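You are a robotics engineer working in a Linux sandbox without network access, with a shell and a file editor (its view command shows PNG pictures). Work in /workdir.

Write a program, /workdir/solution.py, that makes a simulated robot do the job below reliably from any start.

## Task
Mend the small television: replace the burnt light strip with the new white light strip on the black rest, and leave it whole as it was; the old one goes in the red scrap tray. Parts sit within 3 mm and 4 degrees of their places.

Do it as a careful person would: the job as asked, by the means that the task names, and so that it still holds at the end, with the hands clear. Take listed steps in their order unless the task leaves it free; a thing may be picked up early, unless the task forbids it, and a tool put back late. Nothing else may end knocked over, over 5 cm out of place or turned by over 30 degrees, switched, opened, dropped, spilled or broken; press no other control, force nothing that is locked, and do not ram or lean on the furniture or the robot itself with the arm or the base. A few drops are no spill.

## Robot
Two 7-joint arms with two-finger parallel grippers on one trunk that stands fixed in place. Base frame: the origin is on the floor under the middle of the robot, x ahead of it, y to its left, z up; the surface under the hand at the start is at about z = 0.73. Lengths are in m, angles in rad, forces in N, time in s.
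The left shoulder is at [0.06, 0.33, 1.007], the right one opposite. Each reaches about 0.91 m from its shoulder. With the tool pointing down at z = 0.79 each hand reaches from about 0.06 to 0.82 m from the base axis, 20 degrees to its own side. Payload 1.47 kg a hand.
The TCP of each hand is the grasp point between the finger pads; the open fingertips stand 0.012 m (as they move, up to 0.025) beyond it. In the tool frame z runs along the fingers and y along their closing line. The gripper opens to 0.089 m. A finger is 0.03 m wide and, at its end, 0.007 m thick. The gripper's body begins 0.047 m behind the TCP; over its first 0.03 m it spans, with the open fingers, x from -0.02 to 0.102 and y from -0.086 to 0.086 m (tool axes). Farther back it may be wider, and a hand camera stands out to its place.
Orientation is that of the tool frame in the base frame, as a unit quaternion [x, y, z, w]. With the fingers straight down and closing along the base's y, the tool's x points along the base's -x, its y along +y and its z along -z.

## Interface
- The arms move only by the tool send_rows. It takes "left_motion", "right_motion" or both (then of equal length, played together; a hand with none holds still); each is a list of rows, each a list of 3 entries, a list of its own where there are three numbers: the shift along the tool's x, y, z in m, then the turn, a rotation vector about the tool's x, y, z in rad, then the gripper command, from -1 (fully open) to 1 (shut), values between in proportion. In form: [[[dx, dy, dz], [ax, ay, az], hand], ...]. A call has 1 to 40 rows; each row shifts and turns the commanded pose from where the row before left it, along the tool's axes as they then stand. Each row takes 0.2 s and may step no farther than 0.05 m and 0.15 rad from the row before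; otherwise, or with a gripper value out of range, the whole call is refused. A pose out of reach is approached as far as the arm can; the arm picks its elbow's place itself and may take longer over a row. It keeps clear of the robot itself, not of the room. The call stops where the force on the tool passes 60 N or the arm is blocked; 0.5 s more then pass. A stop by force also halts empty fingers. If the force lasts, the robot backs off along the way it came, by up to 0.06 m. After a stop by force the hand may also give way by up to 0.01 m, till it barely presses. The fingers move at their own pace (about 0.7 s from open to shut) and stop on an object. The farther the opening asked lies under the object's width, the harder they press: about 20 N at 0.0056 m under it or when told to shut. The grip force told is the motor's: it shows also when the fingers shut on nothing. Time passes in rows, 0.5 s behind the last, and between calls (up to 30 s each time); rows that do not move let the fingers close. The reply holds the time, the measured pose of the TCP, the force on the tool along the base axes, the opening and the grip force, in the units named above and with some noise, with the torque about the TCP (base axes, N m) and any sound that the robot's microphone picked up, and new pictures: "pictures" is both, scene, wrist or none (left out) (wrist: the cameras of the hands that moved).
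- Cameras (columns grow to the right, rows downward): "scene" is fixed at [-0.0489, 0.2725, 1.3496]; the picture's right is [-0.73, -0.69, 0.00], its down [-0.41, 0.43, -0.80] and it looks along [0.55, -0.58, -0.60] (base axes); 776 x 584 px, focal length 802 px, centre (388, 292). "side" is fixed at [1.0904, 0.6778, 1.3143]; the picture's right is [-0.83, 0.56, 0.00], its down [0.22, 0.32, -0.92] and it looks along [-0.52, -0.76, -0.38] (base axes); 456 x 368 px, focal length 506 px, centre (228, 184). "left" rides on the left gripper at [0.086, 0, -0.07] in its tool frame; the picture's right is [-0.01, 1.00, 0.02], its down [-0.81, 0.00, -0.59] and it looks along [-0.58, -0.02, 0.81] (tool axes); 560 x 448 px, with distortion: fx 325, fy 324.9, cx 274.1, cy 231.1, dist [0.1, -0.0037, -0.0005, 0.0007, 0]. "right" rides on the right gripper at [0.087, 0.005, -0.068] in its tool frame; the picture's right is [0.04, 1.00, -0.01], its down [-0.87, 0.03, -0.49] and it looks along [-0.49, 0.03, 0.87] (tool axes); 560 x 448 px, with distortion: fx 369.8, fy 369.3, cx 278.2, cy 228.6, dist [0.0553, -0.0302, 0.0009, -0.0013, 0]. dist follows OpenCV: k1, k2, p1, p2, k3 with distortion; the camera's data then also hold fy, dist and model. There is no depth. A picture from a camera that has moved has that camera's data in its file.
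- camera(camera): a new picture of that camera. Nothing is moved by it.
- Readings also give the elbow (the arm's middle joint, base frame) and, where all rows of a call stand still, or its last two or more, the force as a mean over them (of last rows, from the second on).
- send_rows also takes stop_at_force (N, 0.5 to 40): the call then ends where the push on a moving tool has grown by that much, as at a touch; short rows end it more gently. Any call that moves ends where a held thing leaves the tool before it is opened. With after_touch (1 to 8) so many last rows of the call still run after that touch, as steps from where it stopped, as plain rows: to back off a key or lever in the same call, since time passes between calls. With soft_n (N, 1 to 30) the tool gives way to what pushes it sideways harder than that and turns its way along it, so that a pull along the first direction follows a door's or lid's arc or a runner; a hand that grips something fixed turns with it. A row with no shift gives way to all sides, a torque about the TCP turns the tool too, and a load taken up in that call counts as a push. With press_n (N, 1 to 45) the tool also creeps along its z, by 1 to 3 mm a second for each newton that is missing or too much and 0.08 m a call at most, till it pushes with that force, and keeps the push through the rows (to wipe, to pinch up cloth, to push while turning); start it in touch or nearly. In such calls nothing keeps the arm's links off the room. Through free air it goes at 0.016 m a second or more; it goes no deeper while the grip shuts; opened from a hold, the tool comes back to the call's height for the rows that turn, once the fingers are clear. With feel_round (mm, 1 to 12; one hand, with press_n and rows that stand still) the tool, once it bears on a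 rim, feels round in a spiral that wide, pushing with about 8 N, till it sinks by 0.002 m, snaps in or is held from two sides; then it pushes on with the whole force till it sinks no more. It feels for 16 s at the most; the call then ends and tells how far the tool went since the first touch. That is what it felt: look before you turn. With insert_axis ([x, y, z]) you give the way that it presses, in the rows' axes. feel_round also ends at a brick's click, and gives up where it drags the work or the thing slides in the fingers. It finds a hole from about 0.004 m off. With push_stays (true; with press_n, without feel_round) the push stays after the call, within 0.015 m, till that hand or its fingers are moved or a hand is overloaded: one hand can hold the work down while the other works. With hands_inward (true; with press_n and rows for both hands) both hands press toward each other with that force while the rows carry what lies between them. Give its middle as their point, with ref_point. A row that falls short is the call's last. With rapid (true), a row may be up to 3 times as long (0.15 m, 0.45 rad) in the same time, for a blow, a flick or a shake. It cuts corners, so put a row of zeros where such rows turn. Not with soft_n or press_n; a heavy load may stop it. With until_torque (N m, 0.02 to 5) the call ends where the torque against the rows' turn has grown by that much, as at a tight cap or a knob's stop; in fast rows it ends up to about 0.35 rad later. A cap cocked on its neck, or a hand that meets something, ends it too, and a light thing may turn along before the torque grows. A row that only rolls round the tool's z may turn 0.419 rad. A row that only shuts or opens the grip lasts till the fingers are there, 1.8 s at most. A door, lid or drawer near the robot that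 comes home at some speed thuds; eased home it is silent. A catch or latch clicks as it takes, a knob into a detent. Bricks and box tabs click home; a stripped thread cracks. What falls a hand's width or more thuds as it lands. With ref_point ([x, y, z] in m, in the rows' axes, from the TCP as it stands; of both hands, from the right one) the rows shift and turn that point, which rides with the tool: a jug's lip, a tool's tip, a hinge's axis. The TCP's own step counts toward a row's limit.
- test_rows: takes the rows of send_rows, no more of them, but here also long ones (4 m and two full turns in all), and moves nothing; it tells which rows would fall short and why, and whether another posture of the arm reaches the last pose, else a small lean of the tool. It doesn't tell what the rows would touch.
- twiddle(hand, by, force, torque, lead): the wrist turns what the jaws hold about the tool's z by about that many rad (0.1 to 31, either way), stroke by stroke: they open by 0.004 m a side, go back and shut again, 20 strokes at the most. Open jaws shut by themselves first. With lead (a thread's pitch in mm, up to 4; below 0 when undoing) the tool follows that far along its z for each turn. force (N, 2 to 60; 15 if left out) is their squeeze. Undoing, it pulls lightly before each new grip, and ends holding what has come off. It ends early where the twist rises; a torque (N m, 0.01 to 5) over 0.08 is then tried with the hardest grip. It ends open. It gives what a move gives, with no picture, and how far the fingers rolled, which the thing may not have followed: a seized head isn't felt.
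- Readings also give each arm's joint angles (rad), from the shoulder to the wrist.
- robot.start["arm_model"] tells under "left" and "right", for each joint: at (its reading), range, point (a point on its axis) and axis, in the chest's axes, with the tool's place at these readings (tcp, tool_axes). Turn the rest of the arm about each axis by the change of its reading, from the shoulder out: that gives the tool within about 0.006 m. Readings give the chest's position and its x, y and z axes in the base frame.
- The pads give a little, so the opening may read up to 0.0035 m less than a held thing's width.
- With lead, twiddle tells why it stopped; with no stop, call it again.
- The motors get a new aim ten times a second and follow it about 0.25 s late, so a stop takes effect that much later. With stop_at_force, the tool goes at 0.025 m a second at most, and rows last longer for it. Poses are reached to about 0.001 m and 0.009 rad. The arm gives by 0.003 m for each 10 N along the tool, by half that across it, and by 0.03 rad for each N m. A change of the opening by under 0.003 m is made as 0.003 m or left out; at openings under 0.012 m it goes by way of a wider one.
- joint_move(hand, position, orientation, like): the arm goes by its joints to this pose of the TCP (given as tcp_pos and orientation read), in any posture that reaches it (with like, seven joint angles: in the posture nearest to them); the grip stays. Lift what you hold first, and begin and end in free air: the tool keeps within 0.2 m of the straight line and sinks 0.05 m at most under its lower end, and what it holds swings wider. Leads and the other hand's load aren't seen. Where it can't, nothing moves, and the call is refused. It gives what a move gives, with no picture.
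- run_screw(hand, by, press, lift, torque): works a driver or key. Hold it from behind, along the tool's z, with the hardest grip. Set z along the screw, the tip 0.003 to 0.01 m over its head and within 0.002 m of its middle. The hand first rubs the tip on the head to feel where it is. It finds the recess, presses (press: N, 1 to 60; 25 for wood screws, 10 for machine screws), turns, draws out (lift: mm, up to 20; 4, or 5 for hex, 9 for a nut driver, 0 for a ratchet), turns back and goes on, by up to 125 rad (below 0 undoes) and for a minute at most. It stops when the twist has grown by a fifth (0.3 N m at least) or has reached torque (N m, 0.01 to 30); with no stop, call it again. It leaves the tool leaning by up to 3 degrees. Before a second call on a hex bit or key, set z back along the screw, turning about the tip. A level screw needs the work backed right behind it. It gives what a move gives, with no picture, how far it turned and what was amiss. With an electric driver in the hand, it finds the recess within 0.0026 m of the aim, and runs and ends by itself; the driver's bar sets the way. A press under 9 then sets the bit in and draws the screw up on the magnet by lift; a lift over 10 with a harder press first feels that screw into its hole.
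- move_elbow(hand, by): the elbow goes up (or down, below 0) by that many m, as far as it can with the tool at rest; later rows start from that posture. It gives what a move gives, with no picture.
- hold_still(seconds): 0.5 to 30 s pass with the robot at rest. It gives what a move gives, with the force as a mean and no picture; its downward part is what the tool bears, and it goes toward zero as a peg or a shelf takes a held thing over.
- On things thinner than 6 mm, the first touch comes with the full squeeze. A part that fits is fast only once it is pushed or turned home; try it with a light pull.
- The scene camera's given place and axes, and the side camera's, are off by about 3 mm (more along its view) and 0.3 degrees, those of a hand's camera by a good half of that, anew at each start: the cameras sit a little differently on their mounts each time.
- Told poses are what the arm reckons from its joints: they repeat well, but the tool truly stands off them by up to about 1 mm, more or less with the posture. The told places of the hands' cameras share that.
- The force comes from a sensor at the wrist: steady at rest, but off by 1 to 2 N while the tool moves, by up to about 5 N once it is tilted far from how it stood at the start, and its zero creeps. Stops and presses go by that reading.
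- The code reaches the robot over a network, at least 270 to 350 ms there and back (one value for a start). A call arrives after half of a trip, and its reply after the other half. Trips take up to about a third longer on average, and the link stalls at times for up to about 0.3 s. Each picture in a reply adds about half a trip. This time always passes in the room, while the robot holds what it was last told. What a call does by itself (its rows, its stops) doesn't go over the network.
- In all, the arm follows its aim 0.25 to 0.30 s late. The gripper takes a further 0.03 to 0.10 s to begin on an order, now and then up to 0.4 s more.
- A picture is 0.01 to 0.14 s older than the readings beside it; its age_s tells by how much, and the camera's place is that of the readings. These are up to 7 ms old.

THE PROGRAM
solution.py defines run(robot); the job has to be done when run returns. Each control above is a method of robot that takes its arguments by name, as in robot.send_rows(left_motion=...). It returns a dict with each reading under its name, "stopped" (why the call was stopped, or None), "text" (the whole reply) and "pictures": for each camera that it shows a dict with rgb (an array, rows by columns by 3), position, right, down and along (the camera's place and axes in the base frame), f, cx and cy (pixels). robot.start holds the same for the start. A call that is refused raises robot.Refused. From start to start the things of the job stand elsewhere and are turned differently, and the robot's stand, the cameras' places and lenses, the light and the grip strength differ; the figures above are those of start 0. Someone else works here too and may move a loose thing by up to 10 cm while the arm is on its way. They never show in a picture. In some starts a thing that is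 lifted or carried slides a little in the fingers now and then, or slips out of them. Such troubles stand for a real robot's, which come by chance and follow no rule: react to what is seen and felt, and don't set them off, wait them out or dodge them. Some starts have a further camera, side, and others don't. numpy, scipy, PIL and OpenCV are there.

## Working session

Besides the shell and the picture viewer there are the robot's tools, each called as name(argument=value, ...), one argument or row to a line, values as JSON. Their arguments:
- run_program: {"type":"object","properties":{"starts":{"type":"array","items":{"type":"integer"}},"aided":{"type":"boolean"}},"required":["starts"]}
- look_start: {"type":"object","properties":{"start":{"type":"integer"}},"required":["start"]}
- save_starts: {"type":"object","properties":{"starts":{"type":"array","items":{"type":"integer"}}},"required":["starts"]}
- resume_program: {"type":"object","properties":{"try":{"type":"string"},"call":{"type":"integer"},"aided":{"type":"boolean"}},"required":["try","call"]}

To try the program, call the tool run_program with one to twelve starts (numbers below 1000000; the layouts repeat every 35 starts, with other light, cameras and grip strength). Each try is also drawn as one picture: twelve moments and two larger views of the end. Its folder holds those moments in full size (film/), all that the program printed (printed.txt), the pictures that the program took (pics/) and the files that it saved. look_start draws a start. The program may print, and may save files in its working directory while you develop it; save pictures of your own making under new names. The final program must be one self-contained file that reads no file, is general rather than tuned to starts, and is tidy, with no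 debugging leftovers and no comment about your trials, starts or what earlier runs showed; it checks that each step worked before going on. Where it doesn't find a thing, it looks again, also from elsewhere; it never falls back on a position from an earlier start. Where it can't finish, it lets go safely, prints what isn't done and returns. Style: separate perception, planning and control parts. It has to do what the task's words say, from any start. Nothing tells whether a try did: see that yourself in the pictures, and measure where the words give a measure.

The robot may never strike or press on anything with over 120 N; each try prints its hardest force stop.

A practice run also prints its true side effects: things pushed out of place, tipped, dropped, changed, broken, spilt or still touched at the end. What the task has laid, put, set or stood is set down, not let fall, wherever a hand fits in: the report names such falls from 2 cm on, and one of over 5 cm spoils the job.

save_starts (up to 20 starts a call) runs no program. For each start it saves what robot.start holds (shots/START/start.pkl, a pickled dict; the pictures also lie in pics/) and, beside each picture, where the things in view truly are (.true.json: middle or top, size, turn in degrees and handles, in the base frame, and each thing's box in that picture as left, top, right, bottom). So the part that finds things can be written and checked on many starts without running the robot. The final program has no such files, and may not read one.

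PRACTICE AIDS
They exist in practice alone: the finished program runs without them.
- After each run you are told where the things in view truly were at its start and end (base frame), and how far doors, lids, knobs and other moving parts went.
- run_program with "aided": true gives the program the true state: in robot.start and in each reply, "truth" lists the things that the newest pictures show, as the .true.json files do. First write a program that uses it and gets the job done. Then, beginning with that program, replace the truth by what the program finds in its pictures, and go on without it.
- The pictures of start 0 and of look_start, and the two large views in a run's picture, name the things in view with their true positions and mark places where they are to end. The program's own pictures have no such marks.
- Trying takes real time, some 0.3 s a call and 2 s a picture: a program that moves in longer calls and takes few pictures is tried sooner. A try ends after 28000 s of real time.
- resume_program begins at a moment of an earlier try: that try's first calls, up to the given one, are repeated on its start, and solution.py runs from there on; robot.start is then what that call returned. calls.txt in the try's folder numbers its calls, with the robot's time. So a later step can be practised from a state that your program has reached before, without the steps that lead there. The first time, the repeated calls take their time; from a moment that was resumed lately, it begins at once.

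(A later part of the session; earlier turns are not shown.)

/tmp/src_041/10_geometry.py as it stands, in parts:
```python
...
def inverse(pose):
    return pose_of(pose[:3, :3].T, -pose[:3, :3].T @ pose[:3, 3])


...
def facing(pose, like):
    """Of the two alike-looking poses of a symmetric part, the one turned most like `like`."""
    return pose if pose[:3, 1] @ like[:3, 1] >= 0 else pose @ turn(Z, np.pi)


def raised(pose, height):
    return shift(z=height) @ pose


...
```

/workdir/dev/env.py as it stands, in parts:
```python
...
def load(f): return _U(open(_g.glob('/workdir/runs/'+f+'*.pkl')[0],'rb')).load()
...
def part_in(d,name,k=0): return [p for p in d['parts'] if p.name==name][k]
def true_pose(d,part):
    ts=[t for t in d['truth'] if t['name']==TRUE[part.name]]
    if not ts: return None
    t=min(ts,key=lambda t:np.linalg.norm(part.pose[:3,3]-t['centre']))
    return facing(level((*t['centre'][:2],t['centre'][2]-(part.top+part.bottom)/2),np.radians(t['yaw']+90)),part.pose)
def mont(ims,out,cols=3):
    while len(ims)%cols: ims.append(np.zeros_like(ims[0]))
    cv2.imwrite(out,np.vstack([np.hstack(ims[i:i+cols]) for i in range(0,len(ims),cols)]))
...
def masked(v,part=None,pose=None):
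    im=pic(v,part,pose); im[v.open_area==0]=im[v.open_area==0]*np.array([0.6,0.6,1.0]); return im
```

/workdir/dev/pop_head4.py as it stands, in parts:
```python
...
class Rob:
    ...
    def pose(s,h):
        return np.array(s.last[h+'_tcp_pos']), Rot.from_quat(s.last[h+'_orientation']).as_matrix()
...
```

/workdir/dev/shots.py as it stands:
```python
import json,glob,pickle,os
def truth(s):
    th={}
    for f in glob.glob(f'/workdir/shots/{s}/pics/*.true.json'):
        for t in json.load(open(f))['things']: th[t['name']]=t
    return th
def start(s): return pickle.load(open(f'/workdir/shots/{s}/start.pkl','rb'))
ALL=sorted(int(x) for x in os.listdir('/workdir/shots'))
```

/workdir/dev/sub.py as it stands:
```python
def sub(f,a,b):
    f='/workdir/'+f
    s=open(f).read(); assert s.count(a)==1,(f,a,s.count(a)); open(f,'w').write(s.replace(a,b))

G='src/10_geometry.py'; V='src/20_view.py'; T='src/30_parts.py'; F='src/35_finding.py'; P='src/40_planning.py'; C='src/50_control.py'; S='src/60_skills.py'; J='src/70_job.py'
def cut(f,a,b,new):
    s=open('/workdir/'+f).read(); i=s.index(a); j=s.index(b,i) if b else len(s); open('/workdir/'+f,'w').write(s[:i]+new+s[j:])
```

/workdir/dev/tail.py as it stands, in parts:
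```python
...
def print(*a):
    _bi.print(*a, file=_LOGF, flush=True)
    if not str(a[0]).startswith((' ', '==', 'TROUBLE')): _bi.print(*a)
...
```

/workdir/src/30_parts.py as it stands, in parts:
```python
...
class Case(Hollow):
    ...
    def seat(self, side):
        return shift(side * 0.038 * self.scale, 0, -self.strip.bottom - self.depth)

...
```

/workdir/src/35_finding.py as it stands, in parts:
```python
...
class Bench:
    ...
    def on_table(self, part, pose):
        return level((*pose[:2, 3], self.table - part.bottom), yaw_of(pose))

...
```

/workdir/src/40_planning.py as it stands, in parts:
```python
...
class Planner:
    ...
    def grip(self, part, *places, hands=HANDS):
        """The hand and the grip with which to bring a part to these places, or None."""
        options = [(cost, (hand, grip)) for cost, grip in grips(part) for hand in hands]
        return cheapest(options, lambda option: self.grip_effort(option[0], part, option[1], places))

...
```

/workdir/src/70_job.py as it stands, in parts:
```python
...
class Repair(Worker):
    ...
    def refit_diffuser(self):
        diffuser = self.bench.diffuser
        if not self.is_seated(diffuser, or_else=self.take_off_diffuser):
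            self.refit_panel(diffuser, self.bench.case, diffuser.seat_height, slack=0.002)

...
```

```bash
cd /workdir && cat src/30_parts.py src/35_finding.py
```

```text
# --- What the parts look like. Sizes are nominal; one measured factor scales them all. ---

def rectangle(half, uphill_inward, spacing, middle=(0, 0, 0)):
    """The four sides of a level rectangle, each with its outward direction."""
    for across, along in ((X, Y), (Y, X)):
        for outward in (across, -across):
            mid, reach = middle + outward * np.append(half, 0), along * np.append(half, 0)
            yield line(mid - reach, mid + reach, -outward if uphill_inward else outward, spacing), outward


def wall_angle(edges, wall_normal, depth, eye):
    """Under what angle an eye sees the wall below each edge point; negative where it is hidden."""
    sight = eye - edges.points
    return depth * (sight @ wall_normal) / np.sum(sight ** 2, 1)


def typical(views, points, weights, quantile=0.5):
    """A channel's typical value over those points that the views show; NaN if they show none."""
    values = []
    for view in views:
        pixels = view.project(points)
        values.extend(sample(view.channel(weights), pixels)[view.shows(pixels)])
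    return np.quantile(values, quantile) if values else np.nan


class Part:
    """A part's long axis is its y; `pose` is where it was last known to be."""
    channel = BRIGHTNESS
    search_cell = 0.0025
    least_support, least_share = 40, 0.7
    edge_tolerance = 0.0003

    def __init__(self, name, scale, half, heights):
        self.name, self.scale, self.pose = name, scale, None
        self.half = scale * np.array(half)
        self.bottom, self.top = scale * np.array(heights)

    def edges(self, eye=None):
        """The edges to be seen from `eye`, which is given in the part's frame."""
        raise NotImplementedError

    def search_channel(self):
        return self.channel

    def plausible(self, views, pose):
        """Whether the colours at this pose are the part's."""
        return True

    def box(self):
        return (-self.half[0], self.half[0]), (-self.half[1], self.half[1]), (self.bottom, self.top)

    def blocks(self):
        """The boxes that a hand has to stay out of."""
        return [self.box()]

    def covers(self, points, margin=0.0):
        """Whether points lie within the part's outline, as seen from above."""
        return bool(np.all(np.abs(apply(inverse(self.pose), points)[..., :2]) < self.half + margin))

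    def corners(self, pose=None, margin=0.0):
        xs, ys, zs = self.box()
        return apply(self.pose if pose is None else pose, box_corners(*grown((xs, ys), margin), zs))


class Hollow(Part):
    """A floor with a rim round it; the origin is in the middle, level with the rim's top."""

    def __init__(self, name, scale, half, height, rim, depth):
        super().__init__(name, scale, half, (-height, 0.0))
        self.rim, self.depth = scale * rim, scale * depth

    def blocks(self):
        (xs, ys, zs), (x, y) = self.box(), self.half - self.rim
        return [(xs, ys, (zs[0], -self.depth)), ((xs[0], -x), ys, zs), ((x, xs[1]), ys, zs),
                (xs, (ys[0], -y), zs), (xs, (y, ys[1]), zs)]


class Panel(Hollow):
    """A sheet in a bright frame; when it is home, its top lies `seat_height` above the case's rim."""
    least_share = 0.75

    def __init__(self, name, scale, half, height, rim, depth, side_height, seat_height, dark):
        super().__init__(name, scale, half, height, rim, depth)
        self.side_height, self.seat_height, self.dark = scale * side_height, scale * seat_height, dark
        self.grip_width = self.rim

    def edges(self, eye=None):
        found = NO_EDGES
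        for half, sign, depth in ((self.half, 1, self.side_height), (self.half - self.rim, -1, self.depth)):
            for side, outward in rectangle(half, sign > 0, 0.005):
                if eye is not None:    # a wall seen as a sliver would blur the edge above it
                    angle = wall_angle(side, sign * outward, depth, eye)
                    side = side[(angle < 0.001) | (angle > 0.012)]
                found += side
        return found

    def plausible(self, views, pose):
        ring = sum((side for side, _ in rectangle(self.half - self.rim / 2, True, 0.02)), NO_EDGES).points
        rim = typical(views, apply(pose, ring), BRIGHTNESS)
        sheet = typical(views, apply(pose, np.vstack([0.3 * ring, 0.6 * ring])), BRIGHTNESS, 0.3)    # lamps mirror in glass
        return np.isnan(rim - sheet) or (rim - sheet > 0.35) == self.dark


def screen_part(scale):
    return Panel("screen", scale, (0.0837, 0.1327), height=0.029, rim=0.0137, depth=0.009,
                 side_height=0.029, seat_height=0.023, dark=True)


def diffuser_part(scale):
    return Panel("diffuser", scale, (0.080, 0.129), height=0.017, rim=0.009, depth=0.010,
                 side_height=0.012, seat_height=0.012, dark=False)


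class Strip(Part):
    """A light strip; the origin is in the middle of the board's upper face."""
    search_cell = 0.0015
    least_support = 22
    PADS = (-0.066, -0.022, 0.022, 0.066)
    LENSES = (-0.09, 0.0, 0.09)

    def __init__(self, scale, burnt):
        super().__init__("burnt strip" if burnt else "new strip", scale, (0.009, 0.110), (-0.002, 0.0077))
        self.burnt, self.grip_width = burnt, scale * 0.015
        self.outline_shows = not burnt    # the white board's does, until it is taken to where other things are white

    def search_channel(self):
        return self.channel if self.burnt or self.outline_shows else BLUENESS

    def blocks(self):
        (xs, ys, _), lens = self.box(), np.array([-0.5, 0.5]) * self.grip_width
        return [(xs, ys, (self.bottom, 0.0))] + [(lens, lens + y * self.scale, (0.0, self.top)) for y in self.LENSES]

    def pads(self):
        size, spots = self.scale * np.array([0.00355, 0.00448]), self.scale * np.array(self.PADS)
        return sum((side for y in spots for side, _ in rectangle(size, False, 0.0025, y * Y)), NO_EDGES)

    def edges(self, eye=None):
        found, lenses = self.pads(), self.scale * np.array(self.LENSES)
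        if not self.burnt:
            found = sum((circle(y * Y + self.top * Z, 0.00195 * self.scale) for y in lenses), found)
        elif eye is None:    # the soot round the lenses is good enough for a search
            found = sum((circle(y * Y, 0.0085 * self.scale) for y in lenses), found)
        if self.outline_shows:
            outline = sum((side for side, _ in rectangle(self.half, True, 0.004)), NO_EDGES)
            found += outline[np.abs(outline.points[:, 1:2] - lenses).min(1) > 0.012]
        return found

    def shade(self, views, pose, channel, xs=(-0.0065, 0.0065), ys=PADS, z=0.0):
        """A channel's value at these spots; by default that of the bare board."""
        return typical(views, apply(pose, self.scale * box_corners(xs, ys, (z,))), channel)

    def plausible(self, views, pose):
        shade = functools.partial(self.shade, views, pose)
        pads_are_copper = shade(REDNESS, (0,)) > shade(REDNESS) + 0.05
        if not self.burnt:
            return pads_are_copper
        spots = [shade(BRIGHTNESS, (-0.0025, 0.0025), (y,), 0.003 * (y in self.LENSES)) for y in self.PADS + self.LENSES]
        darker = shade(BRIGHTNESS, (0,), (-0.055, -0.034, 0.034, 0.055)) - np.array(spots)
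        return not pads_are_copper and shade(BLUENESS) < -0.2 and np.sum(darker > 0.15) >= 3 + 2 * np.sum(darker <= 0.15)


class Post(Part):
    """A support post, a cylinder with a pointed top; the origin is in the middle of its foot."""
    channel = BLUENESS
    least_support = 16

    def __init__(self, scale):
        super().__init__("post", scale, (0.007, 0.007), (0.0, 0.0184))
        self.grip_width, self.middle = scale * 0.014, scale * 0.007 * Z
        rings = ((0.007, 0.0), (0.007, 0.013), (0.001, 0.0184))
        self.skin = scale * np.vstack([circle(height * Z, radius, 36).points for radius, height in rings])

    def edges(self, eye=None):
        middle = self.skin.mean(0)
        sight, *across = np.linalg.svd([middle - eye])[2]
        rays = self.skin - eye
        flat = 1000 * (rays @ np.transpose(across)) / (rays @ sight)[:, None]
        corners = self.skin[cv2.convexHull(flat.astype(np.float32), returnPoints=False).ravel()]
        following = np.roll(corners, 1, 0)
        points = (corners + following) / 2
        return Edges(points, unit(following - corners), unit(middle - points))


class Case(Hollow):
    """The open case, with a seat for a strip on either side (-1, 1) and a pin at either end of each."""
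    search_cell = 0.002
    least_support, least_share = 20, 0.65
    edge_tolerance = 0.0011    # the strips have play on their pins

    def __init__(self, scale):
        super().__init__("case", scale, (0.080, 0.129), height=0.038, rim=0.004, depth=0.026)
        self.strip = Strip(scale, burnt=False)    # the sound one
        self.filled_seats = (-1, 1)
        self.pin_height = scale * 0.007    # above a seated strip

    def seat(self, side):
        return shift(side * 0.038 * self.scale, 0, -self.strip.bottom - self.depth)

    def pin(self, side, end):
        """Where a post's foot is when the post is home."""
        return self.seat(side) @ shift(y=end * 0.045 * self.scale)

    def lane(self, end):
        """Where a loose post can stand between the strips."""
        return shift(0, end * 0.08 * self.scale, -self.depth)

    def holds_strip_at(self, pose):
        """Whether a strip at this pose would lie along one of those that the case holds."""
        across = apply(inverse(self.pose) @ pose, (0.05 * Y, -0.05 * Y))[:, 0]
        return self.covers(pose[:3, 3]) and any(np.allclose(across, self.seat(side)[0, 3], atol=0.01)
                                                for side in self.filled_seats)

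    def edges(self, eye=None):
        found = sum((self.strip.pads().moved(self.seat(side)) for side in self.filled_seats), NO_EDGES)
        for (inner, outward), (outer, _) in zip(rectangle(self.half - self.rim, True, 0.008), rectangle(self.half, True, 0.008)):
            lining_shows = eye is None or wall_angle(inner, -outward, 1.0, eye)[0] > 0
            found += inner.moved(shift(z=-0.0022 * self.scale)) if lining_shows else outer
        return found

    def plausible(self, views, pose):
        return not self.filled_seats or any(self.strip.plausible(views, pose @ self.seat(side))
                                            for side in self.filled_seats)


class Tray(Hollow):
    channel = REDNESS
    least_support, least_share = 25, 0.6
    edge_tolerance = 0.0013    # its rim is round

    def __init__(self, scale):
        super().__init__("scrap tray", scale, (0.035, 0.130), height=0.022, rim=0.003, depth=0.018)

    def edges(self, eye=None):
        found = NO_EDGES
        for side, outward in rectangle(self.half, True, 0.006):
            if eye is not None:
                wall_shows = wall_angle(side, outward, 1.0, eye)[0] > 0
                side = side.moved(shift(z=self.bottom + 0.0015 if wall_shows else -0.0015))
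            found += side
        return found

    def plausible(self, views, pose):
        floor = box_corners((-0.02, 0.02), np.linspace(-0.1, 0.1, 6), (-self.depth / 2,))
        return all(typical(views, apply(pose, floor), channel) > 0.15 for channel in (REDNESS, CRIMSON))


# --- Finding a part: a coarse search over a plane, then a fit of its edges in the pictures. ---

# What a fit may change: shifts along and turns about the part's axes, and its size.
LEVEL_AT_HEIGHT = np.array([1, 1, 0, 0, 0, 8, 0])
LEVEL = np.array([1, 1, 1, 0, 0, 8, 0])
ANY_PLACE = np.array([1, 1, 1, 0, 0, 0, 0])
ANY_POSE = np.array([1, 1, 1, 8, 8, 8, 0])
ANY_SIZE = np.array([0, 0, 0, 0, 0, 0, 8])


@dataclass
class Sighting:
    pose: np.ndarray
    growth: float    # size relative to the model
    support: int     # edge points that the pictures confirm
    share: float     # ... as a share of those in view, along or across the part, whichever is less
    whole: bool      # whether edges both along and across the part were in view


def fit(part, views, guess, freedom, slack=0.005):
    """Refine a pose that is at most about `slack` off."""
    pose, total = guess, np.zeros(7)
    for fraction in (1, 0.7, 0.45, 0.25, 0.1, 0):
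        matches, reaches = [], []
        for view in views:
            pixels_per_metre = view.focal[0] / np.linalg.norm(view.eye - pose[:3, 3])
            reaches.append(np.clip(round(fraction * slack * pixels_per_metre), 3, 30))
            edges = part.edges(apply(np.linalg.inv(pose), view.eye))
            matches.append(match_edges(view, edges, pose, part.channel, reaches[-1]))
        if sum(len(m.pixels) for m in matches) < 10:
            return Sighting(guess, 1.0, 0, 0.0, False)
        step, errors = robust_solve(lambda values: pixel_errors(matches, pose @ nudge(values)),
                                    freedom * slack / 2, -total, max(reaches) / 2.5)
        pose, total = pose @ nudge(step), total + step
    confirmed = sum((m.edges for m in matches), NO_EDGES)[np.abs(errors) < max(1.2, part.edge_tolerance * pixels_per_metre)]
    found, expected = (np.bincount(np.abs(edges.tangents[:, 1]) > 0.5, minlength=2)
                       for edges in (confirmed, sum((m.expected for m in matches), NO_EDGES)))
    growth, in_view = np.linalg.norm(pose[:3, 0]), expected >= 5
    return Sighting(pose_of(pose[:3, :3] / growth, pose[:3, 3]), growth, found.sum(),
                    np.min(found[in_view] / expected[in_view], initial=1.0), in_view.all())


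def slope_field(part, views, grid, plane):
    """Directions in which the part's channel rises on a plane, as complex numbers of at most unit size."""
    field, count = 0j, 0.0
    for view in views:
        pixels = grid.pixels(view, plane)
        image = cv2.GaussianBlur(sample(view.channel(part.search_channel()), pixels), (0, 0), 0.9)
        seen = cv2.erode(view.shows(pixels).astype(np.uint8), np.ones((5, 5)))
        along_x, along_y = np.gradient(image)
        slope = along_x + 1j * along_y
        field, count = field + seen * slope / (np.abs(slope) + 0.04), count + seen
    return (field / np.sqrt(np.maximum(count, 1))).astype(np.complex64)


def search(part, views, plane, radius, yaw_range=np.pi / 2, count=3):
    """The likeliest poses, with scores, within `radius` of a plane's origin and `yaw_range` of its axes."""
    grid = TopView((0, 0), radius + np.linalg.norm(part.half) + 0.005, part.search_cell)
    size = (fft.next_fast_len(len(grid.xs)),) * 2
    spectrum = fft.fft2(slope_field(part, views, grid, plane), size)
    near = np.hypot(grid.xs[:, None], grid.ys) <= radius
    edges, peaks = part.edges(), []
    for yaw in np.arange(-yaw_range, yaw_range, np.radians(1.5)):
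        turned, pattern = edges.moved(turn(Z, yaw)), np.zeros(size, np.complex64)
        cells = np.rint(turned.points[:, :2] / grid.cell).astype(int)
        np.add.at(pattern, tuple(cells.T), turned.uphill[:, 0] + 1j * turned.uphill[:, 1])
        scores = fft.ifft2(spectrum * np.conj(fft.fft2(pattern))).real[:len(near), :len(near)] * near
        i, j = np.unravel_index(scores.argmax(), scores.shape)
        peaks.append((scores[i, j] / len(cells), plane @ level((grid.xs[i], grid.ys[j], 0), yaw)))
    distinct = []
    for score, pose in sorted(peaks, key=lambda peak: -peak[0]):
        gaps = [difference(pose, other) for _, other in distinct]
        if len(distinct) < count and all(distance > 0.008 or angle > 0.1 for distance, angle in gaps):
            distinct.append((score, pose))
    return distinct


def best_sighting(part, views, guesses, freedom, slack=0.005, leniency=0.0, partly=False):
    """The best supported fit that looks like the part, or None. With `partly`, its ends may be out of view."""
    def merit(sighting):
        return sighting.support * sighting.share * (sighting.whole or partly)

    sightings = [fit(part, views, guess, freedom, slack) for guess in guesses]
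    if sightings and max(sightings, key=merit).share < 0.95:    # a fit may have caught on a neighbouring edge
        guess = guesses[np.argmax([merit(sighting) for sighting in sightings])]
        sightings += [fit(part, views, guess @ shift(*0.7 * slack * way), freedom, 0.55 * slack) for way in (0 * X, X, -X, Y, -Y)]
    return max((s for s in sightings if merit(s) and s.share >= part.least_share - leniency and s.support >= part.least_support
                and part.plausible(views, s.pose)), key=merit, default=None)


def hunt(part, views, guesses, freedom, leniency=0.0):
    """The best sighting from rough guesses: each fit is begun again from its result, and from nearer and farther."""
    for slack, allowance in ((0.008, 1.0), (0.008, 1.0), (0.006, leniency)):
        sighting = best_sighting(part, views, guesses, freedom, slack, allowance)
        if sighting is None:
            break
        sight = freedom[2] * unit(sighting.pose[:3, 3] - views[0].eye)
        guesses = [shift(*farther * sight) @ sighting.pose for farther in (0, 0.012, -0.012)]
    return sighting


def spot_screen(view, plane, radius):
    """The screen as it would be if it lay in `plane`, whatever its size; None if the view doesn't show it."""
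    peaks = []
    for scale in (0.88, 0.92, 0.96, 1.0, 1.04, 1.08, 1.12):
        part = screen_part(scale)
        part.search_cell = 0.005
        peaks += [(score, pose, part) for score, pose in search(part, [view], plane, radius, count=1)]
    _, guess, part = max(peaks, key=lambda peak: peak[0])
    sighting = best_sighting(part, [view], [guess], LEVEL_AT_HEIGHT + ANY_SIZE, 0.008, leniency=0.15)
    if sighting:
        sighting.growth *= part.scale
    return sighting


def triangulate(views, points):
    """Where two views' lines of sight through a point each meet, and how many times as far off as the first point that is."""
    first, second = (point - view.eye for point, view in zip(points, views))
    stretch = np.linalg.lstsq(np.column_stack([first, -second]), views[1].eye - views[0].eye, rcond=None)[0][0]
    return views[0].eye + stretch * first, stretch


def measure_screen(views, near):
    """The screen's pose and size, from where the lines of sight of two views to its middle meet."""
    sightings = [spot_screen(view, near, 0.15) for view in views]
    if not all(sightings):
        return None
    middle, stretch = triangulate(views, [s.pose[:3, 3] for s in sightings])
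    scale = sightings[0].growth * stretch
    sighting = best_sighting(screen_part(scale), views, [pose_of(sightings[0].pose[:3, :3], middle)], LEVEL + ANY_SIZE)
    if sighting:
        sighting.growth *= scale
    return sighting


def blue_spots(view, case, height):
    """Where, at this height, the blue things inside the case would stand."""
    floor = apply(case.pose, box_corners(*grown(case.box()[:2], -0.006), (-case.depth, -0.008)))
    inside = np.zeros_like(view.open_area)
    cv2.fillConvexPoly(inside, cv2.convexHull(np.rint(view.project(floor)).astype(np.int32)), 1)
    inside = (inside & view.open_area) > 0
    if not inside.any():
        return []
    blueness = cv2.blur(view.channel(BLUENESS), (3, 3))
    blue = inside & (blueness > np.median(blueness[inside]) + 0.2)
    _, _, stats, middles = cv2.connectedComponentsWithStats(blue.astype(np.uint8))
    return [view.on_plane(middle, height) for middle, stat in zip(middles[1:], stats[1:]) if stat[-1] > 80]


def measure_post(post, views, spots):
    """The pose of a post that may have toppled, from where each of two views shows its middle. It leans toward its own x."""
    middle, _ = triangulate(views, spots)
    attitudes = [(yaw_of(post.pose), 0.0), *itertools.product(YAWS, np.radians([30, 50, 70, 90]))]
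    poses = [level(middle, yaw) @ turn(Y, tilt) @ shift(*-post.middle) for yaw, tilt in attitudes]
    return max(poses, key=lambda pose: 0.1 * (tilt_of(pose) < 0.1) + sum(
        fit(post, [view], pose, ANY_PLACE, 0.003).share for view in views))


class Bench:
    """What is known of the work place: the table's height, the bare parts of its mat, and the parts."""

    def __init__(self, screen_pose, scale):
        self.screen, self.diffuser, self.case = screen_part(scale), diffuser_part(scale), Case(scale)
        self.old_strip, self.new_strip, self.tray = Strip(scale, True), Strip(scale, False), Tray(scale)
        self.posts = {(side, end): Post(scale) for side in (-1, 1) for end in (-1, 1)}
        self.screen.pose = screen_pose
        self.case.pose = raised(screen_pose, -self.screen.seat_height)
        self.in_set = [self.case, self.screen]    # the parts that move when the case moves
        self.table = self.case.pose[2, 3] + self.case.bottom
        self.grid = TopView(screen_pose[:2, 3], 0.7, 0.005)
        self.bare_mat = self.bare = None

    def placed_parts(self):
        parts = (self.screen, self.diffuser, self.case, self.case.strip, self.old_strip, self.new_strip, self.tray,
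                 *self.posts.values())
        return [part for part in parts if part.pose is not None]

    def note(self, part, pose):
        """Record where a part was seen. The case, or a panel on it, also tells where the rest of the set is."""
        if part in self.in_set and isinstance(part, Hollow):
            change = self.on_table(part, pose) @ inverse(self.on_table(part, part.pose))
            for other in self.in_set:
                other.pose = change @ other.pose
        part.pose = pose

    def put_in_set(self, part, place):
        part.pose = self.case.pose @ place
        if part not in self.in_set:
            self.in_set.append(part)

    def take_from_set(self, part):
        if part in self.in_set:
            self.in_set.remove(part)

    def on_table(self, part, pose):
        return level((*pose[:2, 3], self.table - part.bottom), yaw_of(pose))

    def fallen(self, part, pose):
        """Where a part that has left the fingers at this pose is likely to lie."""
        if part in self.in_set:
            return part.pose
        floors = [self.table]
        for other in (self.case, self.screen, self.diffuser, self.tray):
            if other is not part and other.pose is not None and other.covers(pose[:3, 3]):
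                floors.append(other.pose[2, 3] - (0.0 if isinstance(part, Panel) else other.depth))
        return level((*pose[:2, 3], min(pose[2, 3], max(floors) - part.bottom)), yaw_of(pose))

    def guesses(self, part, views, near, radius):
        """Rough poses of what looks like the part, within a radius and at the heights where it may lie."""
        if isinstance(part, Post):
            floor = self.case.pose[2, 3] - self.case.depth
            others = [post.pose[:2, 3] for post in self.posts.values() if post is not part]
            spots = [spot for spot in blue_spots(views[0], self.case, floor + part.middle[2]) if cdist([spot[:2]], others).min() > 0.01]
            return [level(spot - part.middle, yaw_of(near)) for spot in spots if np.linalg.norm(spot - near[:3, 3]) < radius]
        peaks = [peak for plane in self.planes(part, near, radius) for peak in search(part, views, plane, radius)]
        return [pose for _, pose in sorted(peaks, key=lambda peak: -peak[0])
                if not (part is self.new_strip and self.case.holds_strip_at(pose))][:12]

    def planes(self, part, near, radius):
        """A loose part may lie on the table, on other parts or propped up on them; a wide search takes coarser steps."""
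        heights, tilts = [near[2, 3]], [0 * X]
        if isinstance(part, (Panel, Strip)):
            levels = self.table - part.bottom + np.arange(0.003, 0.06, 0.013 if radius < 0.15 else 0.026)
            heights += [height for height in levels if abs(height - near[2, 3]) > 0.006]
            if 0.05 < radius < 0.15:
                tilts += [0.18 * X, -0.18 * X] + [0.25 * Y, -0.25 * Y] * isinstance(part, Panel)
        return [level((*near[:2, 3], height), yaw_of(near)) @ turn(tilt) for height in heights for tilt in tilts]

    def map_mat(self, views):
        """Mark where the views show the blue mat that lies round the set, and the bare wood just beside it."""
        places = np.stack(np.meshgrid(self.grid.xs, self.grid.ys, [0.0], indexing="ij"), -1)[:, :, 0]
        from_set = (np.abs(apply(inverse(self.case.pose), places)[..., :2]) - self.case.half).max(-1)
        labels = cv2.connectedComponents(self.same_colour(views, (from_set > 0.02) & (from_set < 0.2), blue=True))[1]
        self.bare_mat = np.isin(labels, labels[(from_set < 0.15) & (labels > 0)])
        from_mat = self.grid.inset(~self.bare_mat)
        wood = self.same_colour(views, (from_mat > 0.04) & (from_mat < 0.11), blue=False) & (from_mat < 0.07)
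        self.bare = cv2.morphologyEx(wood | self.bare_mat, cv2.MORPH_CLOSE, np.ones((3, 3)))

    def same_colour(self, views, region, blue):
        """The cells that some view shows in the usual bluish, or else reddish, colour of a region."""
        alike = np.zeros(region.shape, np.uint8)
        for view in views:
            pixels = self.grid.pixels(view, shift(z=self.table))
            colours = np.log(sample(cv2.blur(view.rgb, (3, 3)), pixels) + 6)
            hue, lightness, seen = colours[..., :0:-1] - colours[..., :1], colours.mean(-1), view.shows(pixels)
            samples = seen & region & (hue[..., 0] > 0.15 if blue else hue[..., 0] < -0.25)
            if samples.sum() > 200:
                usual = np.median(hue[samples], 0)
                seen &= lightness > np.median(lightness[samples]) - 0.55
                alike |= seen & (np.linalg.norm(hue - usual, axis=-1) < 0.05 + (0.3 if blue else 0.2) * abs(usual[0]))
        return cv2.morphologyEx(cv2.morphologyEx(alike, cv2.MORPH_CLOSE, np.ones((2, 2))), cv2.MORPH_OPEN, np.ones((5, 5)))
```

```bash
cd /workdir && python - <<'E'
exec(open('dev/env.py').read())
r=load('046_start64/state7_102')
b=r.bench; p=r.planner; strip=b.old_strip; tray=b.tray
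print(b.table,b.case.pose[:3,3],strip.pose[:3,3],(b.case.pose@b.case.seat(r.side))[:3,3])
place=facing(raised(tray.pose, -tray.depth - strip.bottom), strip.pose)
print(p.grip(strip,place))
strip.pose=b.case.pose@b.case.seat(r.side)
print(p.grip(strip,place))
E
grep -E "saw (screen|case|diffuser)" runs/046_start64/log.txt | cut -c1-150 | head -14; awk '/== step 11 /{p=1} p' runs/046_start62/log.txt | cut -c1-150 | grep -vE "send_|joint|look" | head -80
```

```text
0.7218837484922322 [0.6293 0.0116 0.7598] [0.5931 0.0091 0.7346] [0.5931 0.0091 0.7369]
None
('left', array([[-0.    , -1.    ,  0.    , -0.    ],
       [-1.    ,  0.    ,  0.    , -0.    ],
       [-0.    ,  0.    , -1.    ,  0.0252],
       [ 0.    ,  0.    ,  0.    ,  1.    ]]))
     saw screen [0.6336 0.0035 0.79  ] [ 4.1 -0.  -0. ] size 0.9376 n198 0.94 moved [-0.7 -0.9 -0. ] 
     saw screen [0.6219 0.0029 0.79  ] [ 4.2  0.  -0. ] size 0.9257 n143 0.88 moved [1.2 2.2 0. ] 
     saw screen [0.6236 0.0162 0.79  ] [ 4.2 -0.  -0. ] size 0.9239 n136 0.95 moved [ 2.9 -4.4  0. ] 
     saw screen [0.614  0.0188 0.79  ] [ 3.8 -0.   0. ] size 0.9364 n235 0.97 moved [-0.4 -0.6 -0. ] 
     saw screen [0.6264 0.009  0.79  ] [ 4.3 -0.  -0. ] size 0.9243 n221 0.89 moved [ 1.2 -1.3 -0. ] ERR [-4.6 -0.   8.7] 0.3
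     saw screen [0.6249 0.0098 0.79  ] [ 4.3 -0.   0. ] size 0.9338 n201 0.98 moved [-0.4 -0.4  0. ] ERR [-6.1  0.8  8.7] 0.3
     saw screen [0.631  0.009  0.7801] [ 4.3 -0.  -0. ] size 0.9542 n438 0.94 moved [ 0.1  0.2 -0.3] ERR [-0.   0.  -1.7] 0.3
     saw screen [0.6312 0.0077 0.7818] [ 4.2 -0.2  0.3] size 0.9542 n98 1.00 moved [ 0.2 -1.3  1.7] ERR [ 0.1 -1.2 -0.1] 0.2
     saw screen [0.6309 0.0083 0.7839] [ 4.1 -0.9  0.1] size 0.9542 n97 0.79 moved [-0.6  0.8  3.6] ERR [-0.4 -1.7  1.1] 0.1
     saw screen [0.5835 0.3054 0.752 ] [ 4.2 -0.6  0.1] size 0.9542 n112 0.89 moved [-0.8  0.4  2.5] ERR [-0.6 -0.5  0.2] 0.2
     saw screen [0.5824 0.3061 0.751 ] [ 4.1 -0.1 -0.1] size 0.9542 n258 1.00 moved [-1.1  0.6 -1. ] ERR [-1.6  0.1 -0.8] 0.1
     saw diffuser [0.6312 0.0088 0.7725] [ 4.2 -0.8  0.1] size 0.9542 n118 1.00 moved [0.7 0.3 2.9] ERR [ 0.1 -2.2  1.4] 0.2
     saw diffuser [0.5827 0.3073 0.7683] [ 4.2 -0.6  0.1] size 0.9542 n125 1.00 moved [0.3 1.3 2.5] ERR [-0.4 -0.7  1.1] 0.2
     saw case [0.6302 0.009  0.7575] [ 4.1 -0.  -0. ] size 0.9542 n188 1.00 moved [-1.   0.2 -0.7] ERR [-0.8 -1.  -2.6] 0.1
== step 11 put back the diffuser: call 160 t342 cpu 29
     saw case [0.6825 0.1452 0.7723] [11.9  0.   0. ] size 0.9831 n191 0.87 moved [0.8 2.  1.3] ERR [0.5 3.2 1.6] -0.1
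     saw diffuser [0.6727 0.4335 0.779 ] [11.5 -0.5  0.4] size 0.9831 n127 1.00 moved [-0.5 -0.4  0.3] ERR [-0.4  0.5  0.7] -0.5
     saw diffuser [0.6825 0.1477 0.8155] [11.7  0.5  0.2] size 0.9831 n130 0.93 moved [-0.5  2.2  1.4] ERR [0.6 2.7 2.1] -0.3
     saw diffuser [0.6828 0.1448 0.7974] [12.2  0.1  0.1] size 0.9831 n129 0.96 moved [ 0.5 -0.4  1.7] ERR [-0.2  1.8  3.1] 0.2
     saw diffuser [0.6824 0.1454 0.7928] [12.3 -0.1  0.2] size 0.9831 n129 0.97 moved [-0.1  0.   0.1] ERR [0.4 1.4 3.5] 0.3
     short diffuser 2.4
     saw diffuser [0.685  0.1458 0.795 ] [11.9 -0.2  0.1] size 0.9831 n128 0.94 moved [ 0.3  0.1 -0.8] ERR [-0.1  1.8  2.7] -0.1
     saw diffuser [0.6845 0.1454 0.7929] [12.  -0.3  0.1] size 0.9831 n128 0.97 moved [-0.1 -0.2  0.1] ERR [-0.6  1.4  3.5] 0.0
     short diffuser 3.8
     saw diffuser [0.6808 0.145  0.7944] [11.4  0.1  0. ] size 0.9831 n141 0.93 moved [ 0.1  0.5 -1.3] ERR [-0.1  2.1  3. ] 0.4
     saw diffuser [0.6811 0.1444 0.7939] [11.9 -0.3 -0.1] size 0.9831 n129 0.96 moved [ 0.4 -0.4  0.7] ERR [0.  1.4 3.5] -0.1
     short diffuser 2.4
     saw diffuser [0.6823 0.147  0.7958] [11.7 -0.  -0.1] size 0.9831 n130 0.97 moved [ 0.1 -0.3 -0.4] ERR [0.3 2.  3.5] -0.3
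     saw diffuser [0.682  0.1471 0.7929] [11.7 -0.1 -0.1] size 0.9831 n128 0.94 moved [ 0.   0.1 -0. ] ERR [-0.   2.1  3.6] -0.3
     short diffuser 2.5
     saw diffuser [0.683  0.1431 0.7954] [12.  -0.   0.2] size 0.9831 n129 0.96 moved [-0.2  0.  -0.4] ERR [-0.   1.2  3.1] 0.0
     saw diffuser [0.6829 0.1433 0.7927] [12.  -0.   0.2] size 0.9831 n131 1.00 moved [ 0.1  0.  -0. ] ERR [-0.2  1.4  3.4] 0.0
     short diffuser 3.0
     saw diffuser [0.6841 0.1476 0.7957] [12.  -0.  -0.1] size 0.9831 n129 0.97 moved [-0.2  0.1 -0.3] ERR [0.1 1.6 3.3] 0.0
     saw diffuser [0.6842 0.1475 0.7931] [12.  -0.1 -0.1] size 0.9831 n128 0.96 moved [ 0.3 -0.3  0.1] ERR [0.2 1.5 3.8] 0.0
     short diffuser 4.8
     saw diffuser [0.6813 0.1428 0.7957] [12.1 -0.1  0.1] size 0.9831 n131 0.99 moved [ 0.2  0.2 -0.1] ERR [0.2 1.8 3.4] 0.1
     saw diffuser [0.6811 0.1429 0.7928] [12.1 -0.2  0.1] size 0.9831 n130 0.99 moved [ 0.2 -0.  -0.1] ERR [0.  1.9 3.4] 0.1
     short diffuser 3.5
     saw diffuser [0.6851 0.1438 0.7964] [12.1  0.1 -0. ] size 0.9831 n128 0.94 moved [-0.  -0.1  0.1] ERR [0.1 1.8 3. ] 0.1
     saw diffuser [0.6852 0.144  0.7926] [12.  0.  0.] size 0.9831 n130 0.96 moved [ 0.1  0.5 -0.5] ERR [0.2 2.  3.2] 0.0
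     short diffuser 3.9
     saw diffuser [0.68   0.1467 0.7961] [12.  0. -0.] size 0.9831 n129 0.96 moved [ 0.1 -0.3  0.1] ERR [-0.   1.7  2.7] 0.0
     saw diffuser [0.6799 0.1466 0.7933] [12. -0.  0.] size 0.9831 n130 0.97 moved [-0.2  0.   0.2] ERR [-0.1  1.6  3. ] 0.0
     short diffuser 2.2
     saw diffuser [0.6826 0.145  0.7956] [11.9 -0.3  0. ] size 0.9831 n127 0.93 moved [-0.  -0.  -0.4] ERR [-0.4  2.   3.3] -0.1
     saw diffuser [0.6829 0.1447 0.7937] [11.6  0.1  0.1] size 0.9831 n132 0.99 moved [ 0.2 -0.4  0.3] ERR [-0.1  1.7  3.3] -0.4
     short diffuser 1.3
     saw diffuser [0.6822 0.1441 0.7864] [11.8  0.1  0.2] size 0.9831 n177 0.97 moved [-0.2 -0.9  0.9] ERR [-0.7  1.1  4. ] -0.2
== step 12 put back the screen: call 245 t447 cpu 31
     saw diffuser [0.6823 0.1438 0.7859] [11.7  0.1  0.1] size 0.9831 n267 1.00 moved [-0.3 -1.4  1.7] ERR [-0.7  0.8  3.5] -0.3
     saw screen [0.6738 0.4343 0.7623] [11.5 -0.6  0.4] size 0.9831 n127 1.00 moved [ 0.6 -0.1  1.2] ERR [-0.4 -0.6  0.1] -0.5
     MISSED screen [0.6823 0.1441 0.8441] [12.2  0.5 -0.5] size 0.9831 n104 0.57 moved [-0.1  0.2  4.6] ERR [0.4 0.  3.8] 0.2
     MISSED screen [0.682  0.1517 0.8383] [11.4  1.3  0.3] size 0.9831 n118 0.64 moved [ 0.  -3.1  2.3] ERR [ 0.3  7.8 -1.9] -0.6
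     short screen -0.2
     saw screen [0.6729 0.4343 0.7622] [11.4 -0.7  0.5] size 0.9831 n126 1.00 moved [-0.7  0.2  0.9] ERR [-0.3 -0.7 -0.1] -0.6
TROUBLE put back the screen -> the screen doesn't show where it should be
Couldn't put back the screen: the screen doesn't show where it should be.
== step 12 put back the screen: call 267 t497 cpu 33
     saw diffuser [0.6812 0.1422 0.784 ] [11.7  0.1 -0.2] size 0.9831 n226 1.00 moved [-1.1 -1.6 -1.8] ERR [-1.8 -0.8  1.7] -0.3
     saw screen [0.6726 0.4341 0.7623] [11.4 -0.7  0.4] size 0.9831 n127 1.00 moved [-0.2 -0.2  0.1] ERR [-0.6 -0.8  0. ] -0.6
     saw screen [0.6796 0.1426 0.8375] [11.8 -0.4 -0.4] size 0.9831 n71 0.73 moved [-1.3 -0.  -0.8] ERR [-0.5  0.4 -1.7] -0.2
     saw screen [0.6802 0.1428 0.8205] [11.8  0.3 -0.2] size 0.9831 n71 0.73 moved [-0.8  0.6  0.9] ERR [-0.7 -0.2 -0.8] -0.2
     saw screen [0.6814 0.1428 0.8163] [11.8  0.  -0.2] size 0.9831 n69 0.71 moved [ 0.3  0.8 -0.3] ERR [-0.6 -0.2 -0.9] -0.2
     short screen -0.6
     MISSED screen [0.6806 0.142  0.794 ] [11.9 -0.1 -0.1] size 0.9831 n54 0.61 moved [-0.6 -0.2 -0.2] ERR [-1.4 -0.  -0.3] -0.1
     saw screen [0.6792 0.1406 0.7985] [12.1  0.6  0.5] size 0.9831 n80 0.84 moved [-0.2 -0.   0.6] ERR [-2.7 -1.2  4.2] 0.1
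== step 13 click the screen home: call 286 t531 cpu 35
     saw screen [0.6814 0.1423 0.795 ] [11.7  0.   0.3] size 0.9831 n142 1.00 moved [0.2 0.  0.2] ERR [-0.6  0.4  0.8] -0.3
END call 299 t556 cpu 35
```

```bash
cd /workdir && python - <<'E'
exec(open('dev/sub.py').read())
sub(F,"""            change = self.on_table(part, pose) @ inverse(self.on_table(part, part.pose))
""","""            change = self.on_table(part, pose) @ inverse(self.on_table(part, part.pose))
            change = raised(change, pose[2, 3] - part.pose[2, 3] if part is self.case else 0.0)
""")
sub(J,"diffuser.seat_height, slack=0.002)","diffuser.seat_height, slack=0.003)")
E
awk '/== step 12 /{p=1} p' runs/046_start62/log.txt | grep -E "look|MISSED|saw" | cut -c1-100; cat src/20_view.py
```

```text
  251 look right
     saw diffuser [0.6823 0.1438 0.7859] [11.7  0.1  0.1] size 0.9831 n267 1.00 moved [-0.3 -1.4  1.
  252 look left
     saw screen [0.6738 0.4343 0.7623] [11.5 -0.6  0.4] size 0.9831 n127 1.00 moved [ 0.6 -0.1  1.2]
  258 look right
     MISSED screen [0.6823 0.1441 0.8441] [12.2  0.5 -0.5] size 0.9831 n104 0.57 moved [-0.1  0.2  4
     MISSED screen [0.682  0.1517 0.8383] [11.4  1.3  0.3] size 0.9831 n118 0.64 moved [ 0.  -3.1  2
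  265 look left
     saw screen [0.6729 0.4343 0.7622] [11.4 -0.7  0.5] size 0.9831 n126 1.00 moved [-0.7  0.2  0.9]
  270 look right
     saw diffuser [0.6812 0.1422 0.784 ] [11.7  0.1 -0.2] size 0.9831 n226 1.00 moved [-1.1 -1.6 -1.
  271 look left
     saw screen [0.6726 0.4341 0.7623] [11.4 -0.7  0.4] size 0.9831 n127 1.00 moved [-0.2 -0.2  0.1]
  277 look right
     saw screen [0.6796 0.1426 0.8375] [11.8 -0.4 -0.4] size 0.9831 n71 0.73 moved [-1.3 -0.  -0.8] 
  279 look right
     saw screen [0.6802 0.1428 0.8205] [11.8  0.3 -0.2] size 0.9831 n71 0.73 moved [-0.8  0.6  0.9] 
  281 look right
     saw screen [0.6814 0.1428 0.8163] [11.8  0.  -0.2] size 0.9831 n69 0.71 moved [ 0.3  0.8 -0.3] 
  286 look right
     MISSED screen [0.6806 0.142  0.794 ] [11.9 -0.1 -0.1] size 0.9831 n54 0.61 moved [-0.6 -0.2 -0.
     saw screen [0.6792 0.1406 0.7985] [12.1  0.6  0.5] size 0.9831 n80 0.84 moved [-0.2 -0.   0.6] 
  289 look left
     saw screen [0.6814 0.1423 0.795 ] [11.7  0.   0.3] size 0.9831 n142 1.00 moved [0.2 0.  0.2] ER

# =============================================================================
# Perception
# =============================================================================

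class View:
    """One picture with its camera; a hand's picture also knows the tool's pose and opening."""

    def __init__(self, picture, tool=None, opening=None, mount_error=np.eye(4)):
        self.rgb = np.asarray(picture["rgb"], np.float32)
        self.tool, self.opening = tool, opening
        axes = np.column_stack([picture[key] for key in ("right", "down", "along")])
        self.camera = pose_of(Rotation.from_matrix(axes).as_matrix(), picture["position"])
        self.focal = np.array([picture["f"], picture.get("fy", picture["f"])], float)
        self.centre = np.array([picture["cx"], picture["cy"]], float) - 0.5
        self.distortion = np.array(picture.get("dist", np.zeros(5)), float)
        self.open_area = np.zeros(self.rgb.shape[:2], np.uint8)
        self.open_area[4:-4, 4:-4] = 1
        self._channels = {}
        if tool is not None:
            self.camera = tool @ mount_error @ inverse(tool) @ self.camera
            for box in hand_boxes(opening)[:6]:
                self.hide(apply(tool, box_corners(*grown(box, 0.001))))

    @property
    def eye(self):
        return self.camera[:3, 3]

    def project(self, points, camera=None):
        """Pixels of points; those well outside the field of view land far off the picture."""
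        local = apply(inverse(self.camera if camera is None else camera), points)
        depth = np.maximum(local[..., 2], 1e-3)
        x, y = np.clip(local[..., 0] / depth, -5, 5), np.clip(local[..., 1] / depth, -5, 5)
        k1, k2, p1, p2, k3 = self.distortion
        r2 = np.minimum(x * x + y * y, 1.7)
        radial = 1 + r2 * (k1 + r2 * (k2 + r2 * k3))
        bent = np.stack([x * radial + 2 * p1 * x * y + p2 * (r2 + 2 * x * x),
                         y * radial + 2 * p2 * x * y + p1 * (r2 + 2 * y * y)], -1)
        return bent * self.focal + self.centre

    def on_plane(self, pixel, height):
        """The point at this height that a pixel shows."""
        bent = ((np.asarray(pixel, float) - self.centre) / self.focal).reshape(1, 1, 2)
        straight = cv2.undistortPoints(bent, np.eye(3), self.distortion).ravel()
        ray = self.camera[:3, :3] @ np.append(straight, 1.0)
        return self.eye + ray * (height - self.eye[2]) / ray[2]

    def hide(self, corners):
        """Leave out of all measurements what a convex body covers."""
        hull = cv2.convexHull(np.rint(self.project(corners)).astype(np.int32))
        cv2.fillConvexPoly(self.open_area, hull, 0)

    def hide_balls(self, balls):
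        depths = apply(inverse(self.camera), balls[:, :3])[:, 2]
        for pixel, radius, depth in zip(self.project(balls[:, :3]), balls[:, 3], depths):
            if depth > radius:
                cv2.circle(self.open_area, np.rint(pixel).astype(int).tolist(), int(self.focal[0] * radius / depth), 0, -1)

    def frames(self, points, camera=None, border=12):
        """Whether all the points lie inside the picture."""
        pixels = self.project(points, camera)
        return bool(np.all((pixels > border) & (pixels < np.array(self.open_area.shape[::-1]) - border)))

    def shows(self, pixels):
        rows, columns = self.open_area.shape
        return self.open_area[np.clip(np.rint(pixels[..., 1]), 0, rows - 1).astype(int),
                              np.clip(np.rint(pixels[..., 0]), 0, columns - 1).astype(int)] > 0

    def channel(self, weights):
        """A mix of the logarithms of red, green and blue, so that the exposure drops out of its steps."""
        if weights not in self._channels:
            self._channels[weights] = np.log(self.rgb + 20) @ np.float32(weights)
        return self._channels[weights]


def sample(image, pixels):
    flat = pixels.reshape(len(pixels), -1, 2).astype(np.float32)
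    values = cv2.remap(image, flat, None, cv2.INTER_LINEAR, borderMode=cv2.BORDER_REPLICATE)
    return values.reshape(pixels.shape[:-1] + image.shape[2:])


BRIGHTNESS, REDNESS, BLUENESS = (0.3, 0.4, 0.3), (1.0, -1.0, 0.0), (-1.0, 0.0, 1.0)
CRIMSON = (1.0, -2.0, 1.0)    # tells red from the brown of wood


@dataclass
class Edges:
    """Points on a part's edges, with the edge's direction and the side on which the channel is higher."""
    points: np.ndarray
    tangents: np.ndarray
    uphill: np.ndarray

    def __add__(self, other):
        return Edges(*(np.vstack(pair) for pair in zip(vars(self).values(), vars(other).values())))

    def __getitem__(self, chosen):
        return Edges(self.points[chosen], self.tangents[chosen], self.uphill[chosen])

    def moved(self, pose):
        return Edges(apply(pose, self.points), self.tangents @ pose[:3, :3].T, self.uphill @ pose[:3, :3].T)


NO_EDGES = Edges(*np.zeros((3, 0, 3)))


def circle(middle, radius, count=10):
    """A level circle round a dark spot."""
    angles = np.arange(count) * 2 * np.pi / count
    outward = np.column_stack([np.cos(angles), np.sin(angles), np.zeros(count)])
    return Edges(middle + radius * outward, np.cross(Z, outward), outward)


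def line(start, end, uphill, spacing):
    start, end = np.array(start, float), np.array(end, float)
    count = max(2, round(np.linalg.norm(end - start) / spacing))
    points = np.linspace(start, end, count + 2)[1:-1]
    return Edges(points, np.tile(unit(end - start), (count, 1)), np.tile(uphill, (count, 1)).astype(float))


@dataclass
class Matches:
    """Where one view shows a model's edge points, and which of them it could have shown."""
    view: View
    edges: Edges
    pixels: np.ndarray
    normals: np.ndarray
    expected: Edges


def match_edges(view, edges, pose, weights, reach, least_step=0.02):
    """Look across each edge, `reach` pixels to either side, for a step of the right sign."""
    placed = edges.moved(pose)
    pixels = view.project(placed.points)
    along = unit(view.project(placed.points + 1e-3 * placed.tangents) - pixels)
    normals = along[:, ::-1] * (1, -1)
    normals *= np.sign(np.sum(normals * (view.project(placed.points + 1e-3 * placed.uphill) - pixels), 1))[:, None]
    seen = view.shows(pixels) & view.shows(pixels + reach * normals) & view.shows(pixels - reach * normals)
    edges, pixels, along, normals = edges[seen], pixels[seen], along[seen], normals[seen]
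    if not seen.any():
        return Matches(view, edges, pixels, normals, edges)
    offsets = np.arange(-reach - 1.5, reach + 1.6, 0.5)
    grid = (pixels[:, None, None] + offsets[None, :, None, None] * normals[:, None, None]
            + np.arange(-2, 3)[None, None, :, None] * along[:, None, None])
    colours = sample(view.rgb, grid).mean(2)
    ahead, behind, offsets = colours[:, 4:], colours[:, :-4], offsets[2:-2]
    steps = np.log((ahead + 20) / (behind + 20)) @ weights
    is_peak = (steps[:, 1:-1] >= steps[:, :-2]) & (steps[:, 1:-1] >= steps[:, 2:])
    merit = np.sqrt(np.maximum(steps[:, 1:-1], 0)) * is_peak * np.exp(-0.5 * (offsets[1:-1] / reach) ** 2)
    index, best = np.arange(len(pixels)), merit.argmax(1) + 1
    # The step's middle is taken in plain intensities: logarithms would draw it to the dark side.
    mix = weights / (ahead[index, best] + behind[index, best] + 40)
    slopes = np.einsum("nkc,nc->nk", ahead - behind, mix) * (np.abs(offsets - offsets[best, None]) <= 1.5)
    slopes = np.maximum(slopes - 0.5 * slopes.max(1, keepdims=True), 1e-9)
    found = pixels + normals * (slopes @ offsets / slopes.sum(1))[:, None]
    good = (merit.max(1) > 0) & (steps[index, best] > least_step)
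    return Matches(view, edges[good], found[good], normals[good], edges)


def robust_solve(residuals, freedom, prior, tolerance):
    """Gauss-Newton on pixel residuals, with each unknown held near `prior` by its `freedom`."""
    values = np.zeros(len(freedom))
    start = residuals(values)
    jacobian = np.column_stack([(residuals(1e-5 * axis) - start) / 1e-5 for axis in np.eye(len(freedom))])
    stiffness = 1 / np.maximum(freedom, 1e-7) ** 2
    errors = start
    for width in tolerance * np.array([3, 2, 1.5, 1, 1, 1]):
        weighted = jacobian.T / (1 + (errors / width) ** 2) ** 2
        values = np.linalg.solve(weighted @ jacobian + np.diag(stiffness), stiffness * prior - weighted @ start)
        errors = start + jacobian @ values
    return values, errors


def nudge(values):
    """A small shift, turn and growth as one matrix."""
    return shift(*values[:3]) @ turn(values[3:6]) @ np.diag([1 + values[6]] * 3 + [1])


def pixel_errors(matches, pose):
    return np.concatenate([np.sum((m.view.project(apply(pose, m.edges.points)) - m.pixels) * m.normals, 1)
                           for m in matches])


def finger_outline():
    """The outline of the open fingertips as the hand's own camera sees it, in the tool frame."""
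    pad, tip, back, front = FULL_OPENING / 2, 0.0106, -0.0152, 0.0144
    edges = NO_EDGES
    for side in (1, -1):
        inner, outer = side * pad, side * (pad + 0.0071)
        edges += line((-0.011, inner, tip), (0.011, inner, tip), -side * Y, 0.0015)
        edges += line((back, inner, tip - 0.005), (back, inner, tip - 0.022), -side * Y, 0.0015)
        edges += line((front, inner + side * 0.002, tip), (front, outer - side * 0.0006, tip), Z, 0.0007)
        edges += line((0.015, outer, tip - 0.004), (0.015, outer, tip - 0.014), side * Y, 0.0015)
    return edges


def measure_mount_error(pictures, tools):
    """How a hand's camera sits off its told place, from where it sees its own open fingers."""
    views = [View(picture) for picture in pictures]
    for view, tool in zip(views, tools):
        view.camera = inverse(tool) @ view.camera
    best, best_share = np.eye(4), 0.0
    for depth in (0.0, -0.005, 0.005):
        pose = shift(-0.6 * depth, 0, 0.8 * depth)
        for reach in (14, 8, 4, 2):
            matches = [match_edges(view, finger_outline(), pose, BRIGHTNESS, reach, 0.1) for view in views]
            step, errors = robust_solve(lambda values: pixel_errors(matches, pose @ shift(*values)),
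                                        np.full(3, 0.01), np.zeros(3), reach / 3)
            pose = pose @ shift(*step)
        share = np.sum(np.abs(errors) < 0.7) / max(1, sum(len(m.expected.points) for m in matches))
        if share > best_share:
            best, best_share = inverse(pose), share
    return best, best_share


class TopView:
    """A level grid on which pictures are laid out as if seen from straight above."""

    def __init__(self, middle, radius, cell):
        self.cell = cell
        self.xs, self.ys = (middle[i] + np.arange(-radius, radius, cell) for i in (0, 1))

    def pixels(self, view, plane):
        """Pixels of the grid's points; `plane` is the pose of the grid."""
        xs, ys = np.meshgrid(self.xs, self.ys, indexing="ij")
        return view.project(apply(plane, np.stack([xs, ys, np.zeros_like(xs)], -1)))

    def inset(self, area):
        """How far inside an area each cell lies."""
        return cv2.distanceTransform(np.uint8(area), cv2.DIST_L2, 3) * self.cell

    def cells(self, points):
        index = np.rint((np.asarray(points)[..., :2] - (self.xs[0], self.ys[0])) / self.cell).astype(int)
        index = np.clip(index, 0, (len(self.xs) - 1, len(self.ys) - 1))
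        return index[..., 0], index[..., 1]
```

```bash
cd /workdir && python - <<'E'
exec(open('dev/env.py').read())
ims=[]
for n in (251,258,277,286):
    d=load('046_start62/v%d'%n); s=part_in(d,'screen'); tp=true_pose(d,s)
    ims.append(masked(d['view'],s,tp if n!=251 else None))
mont(ims,'/tmp/a.png',2)
E
```

```text
(no output)
```

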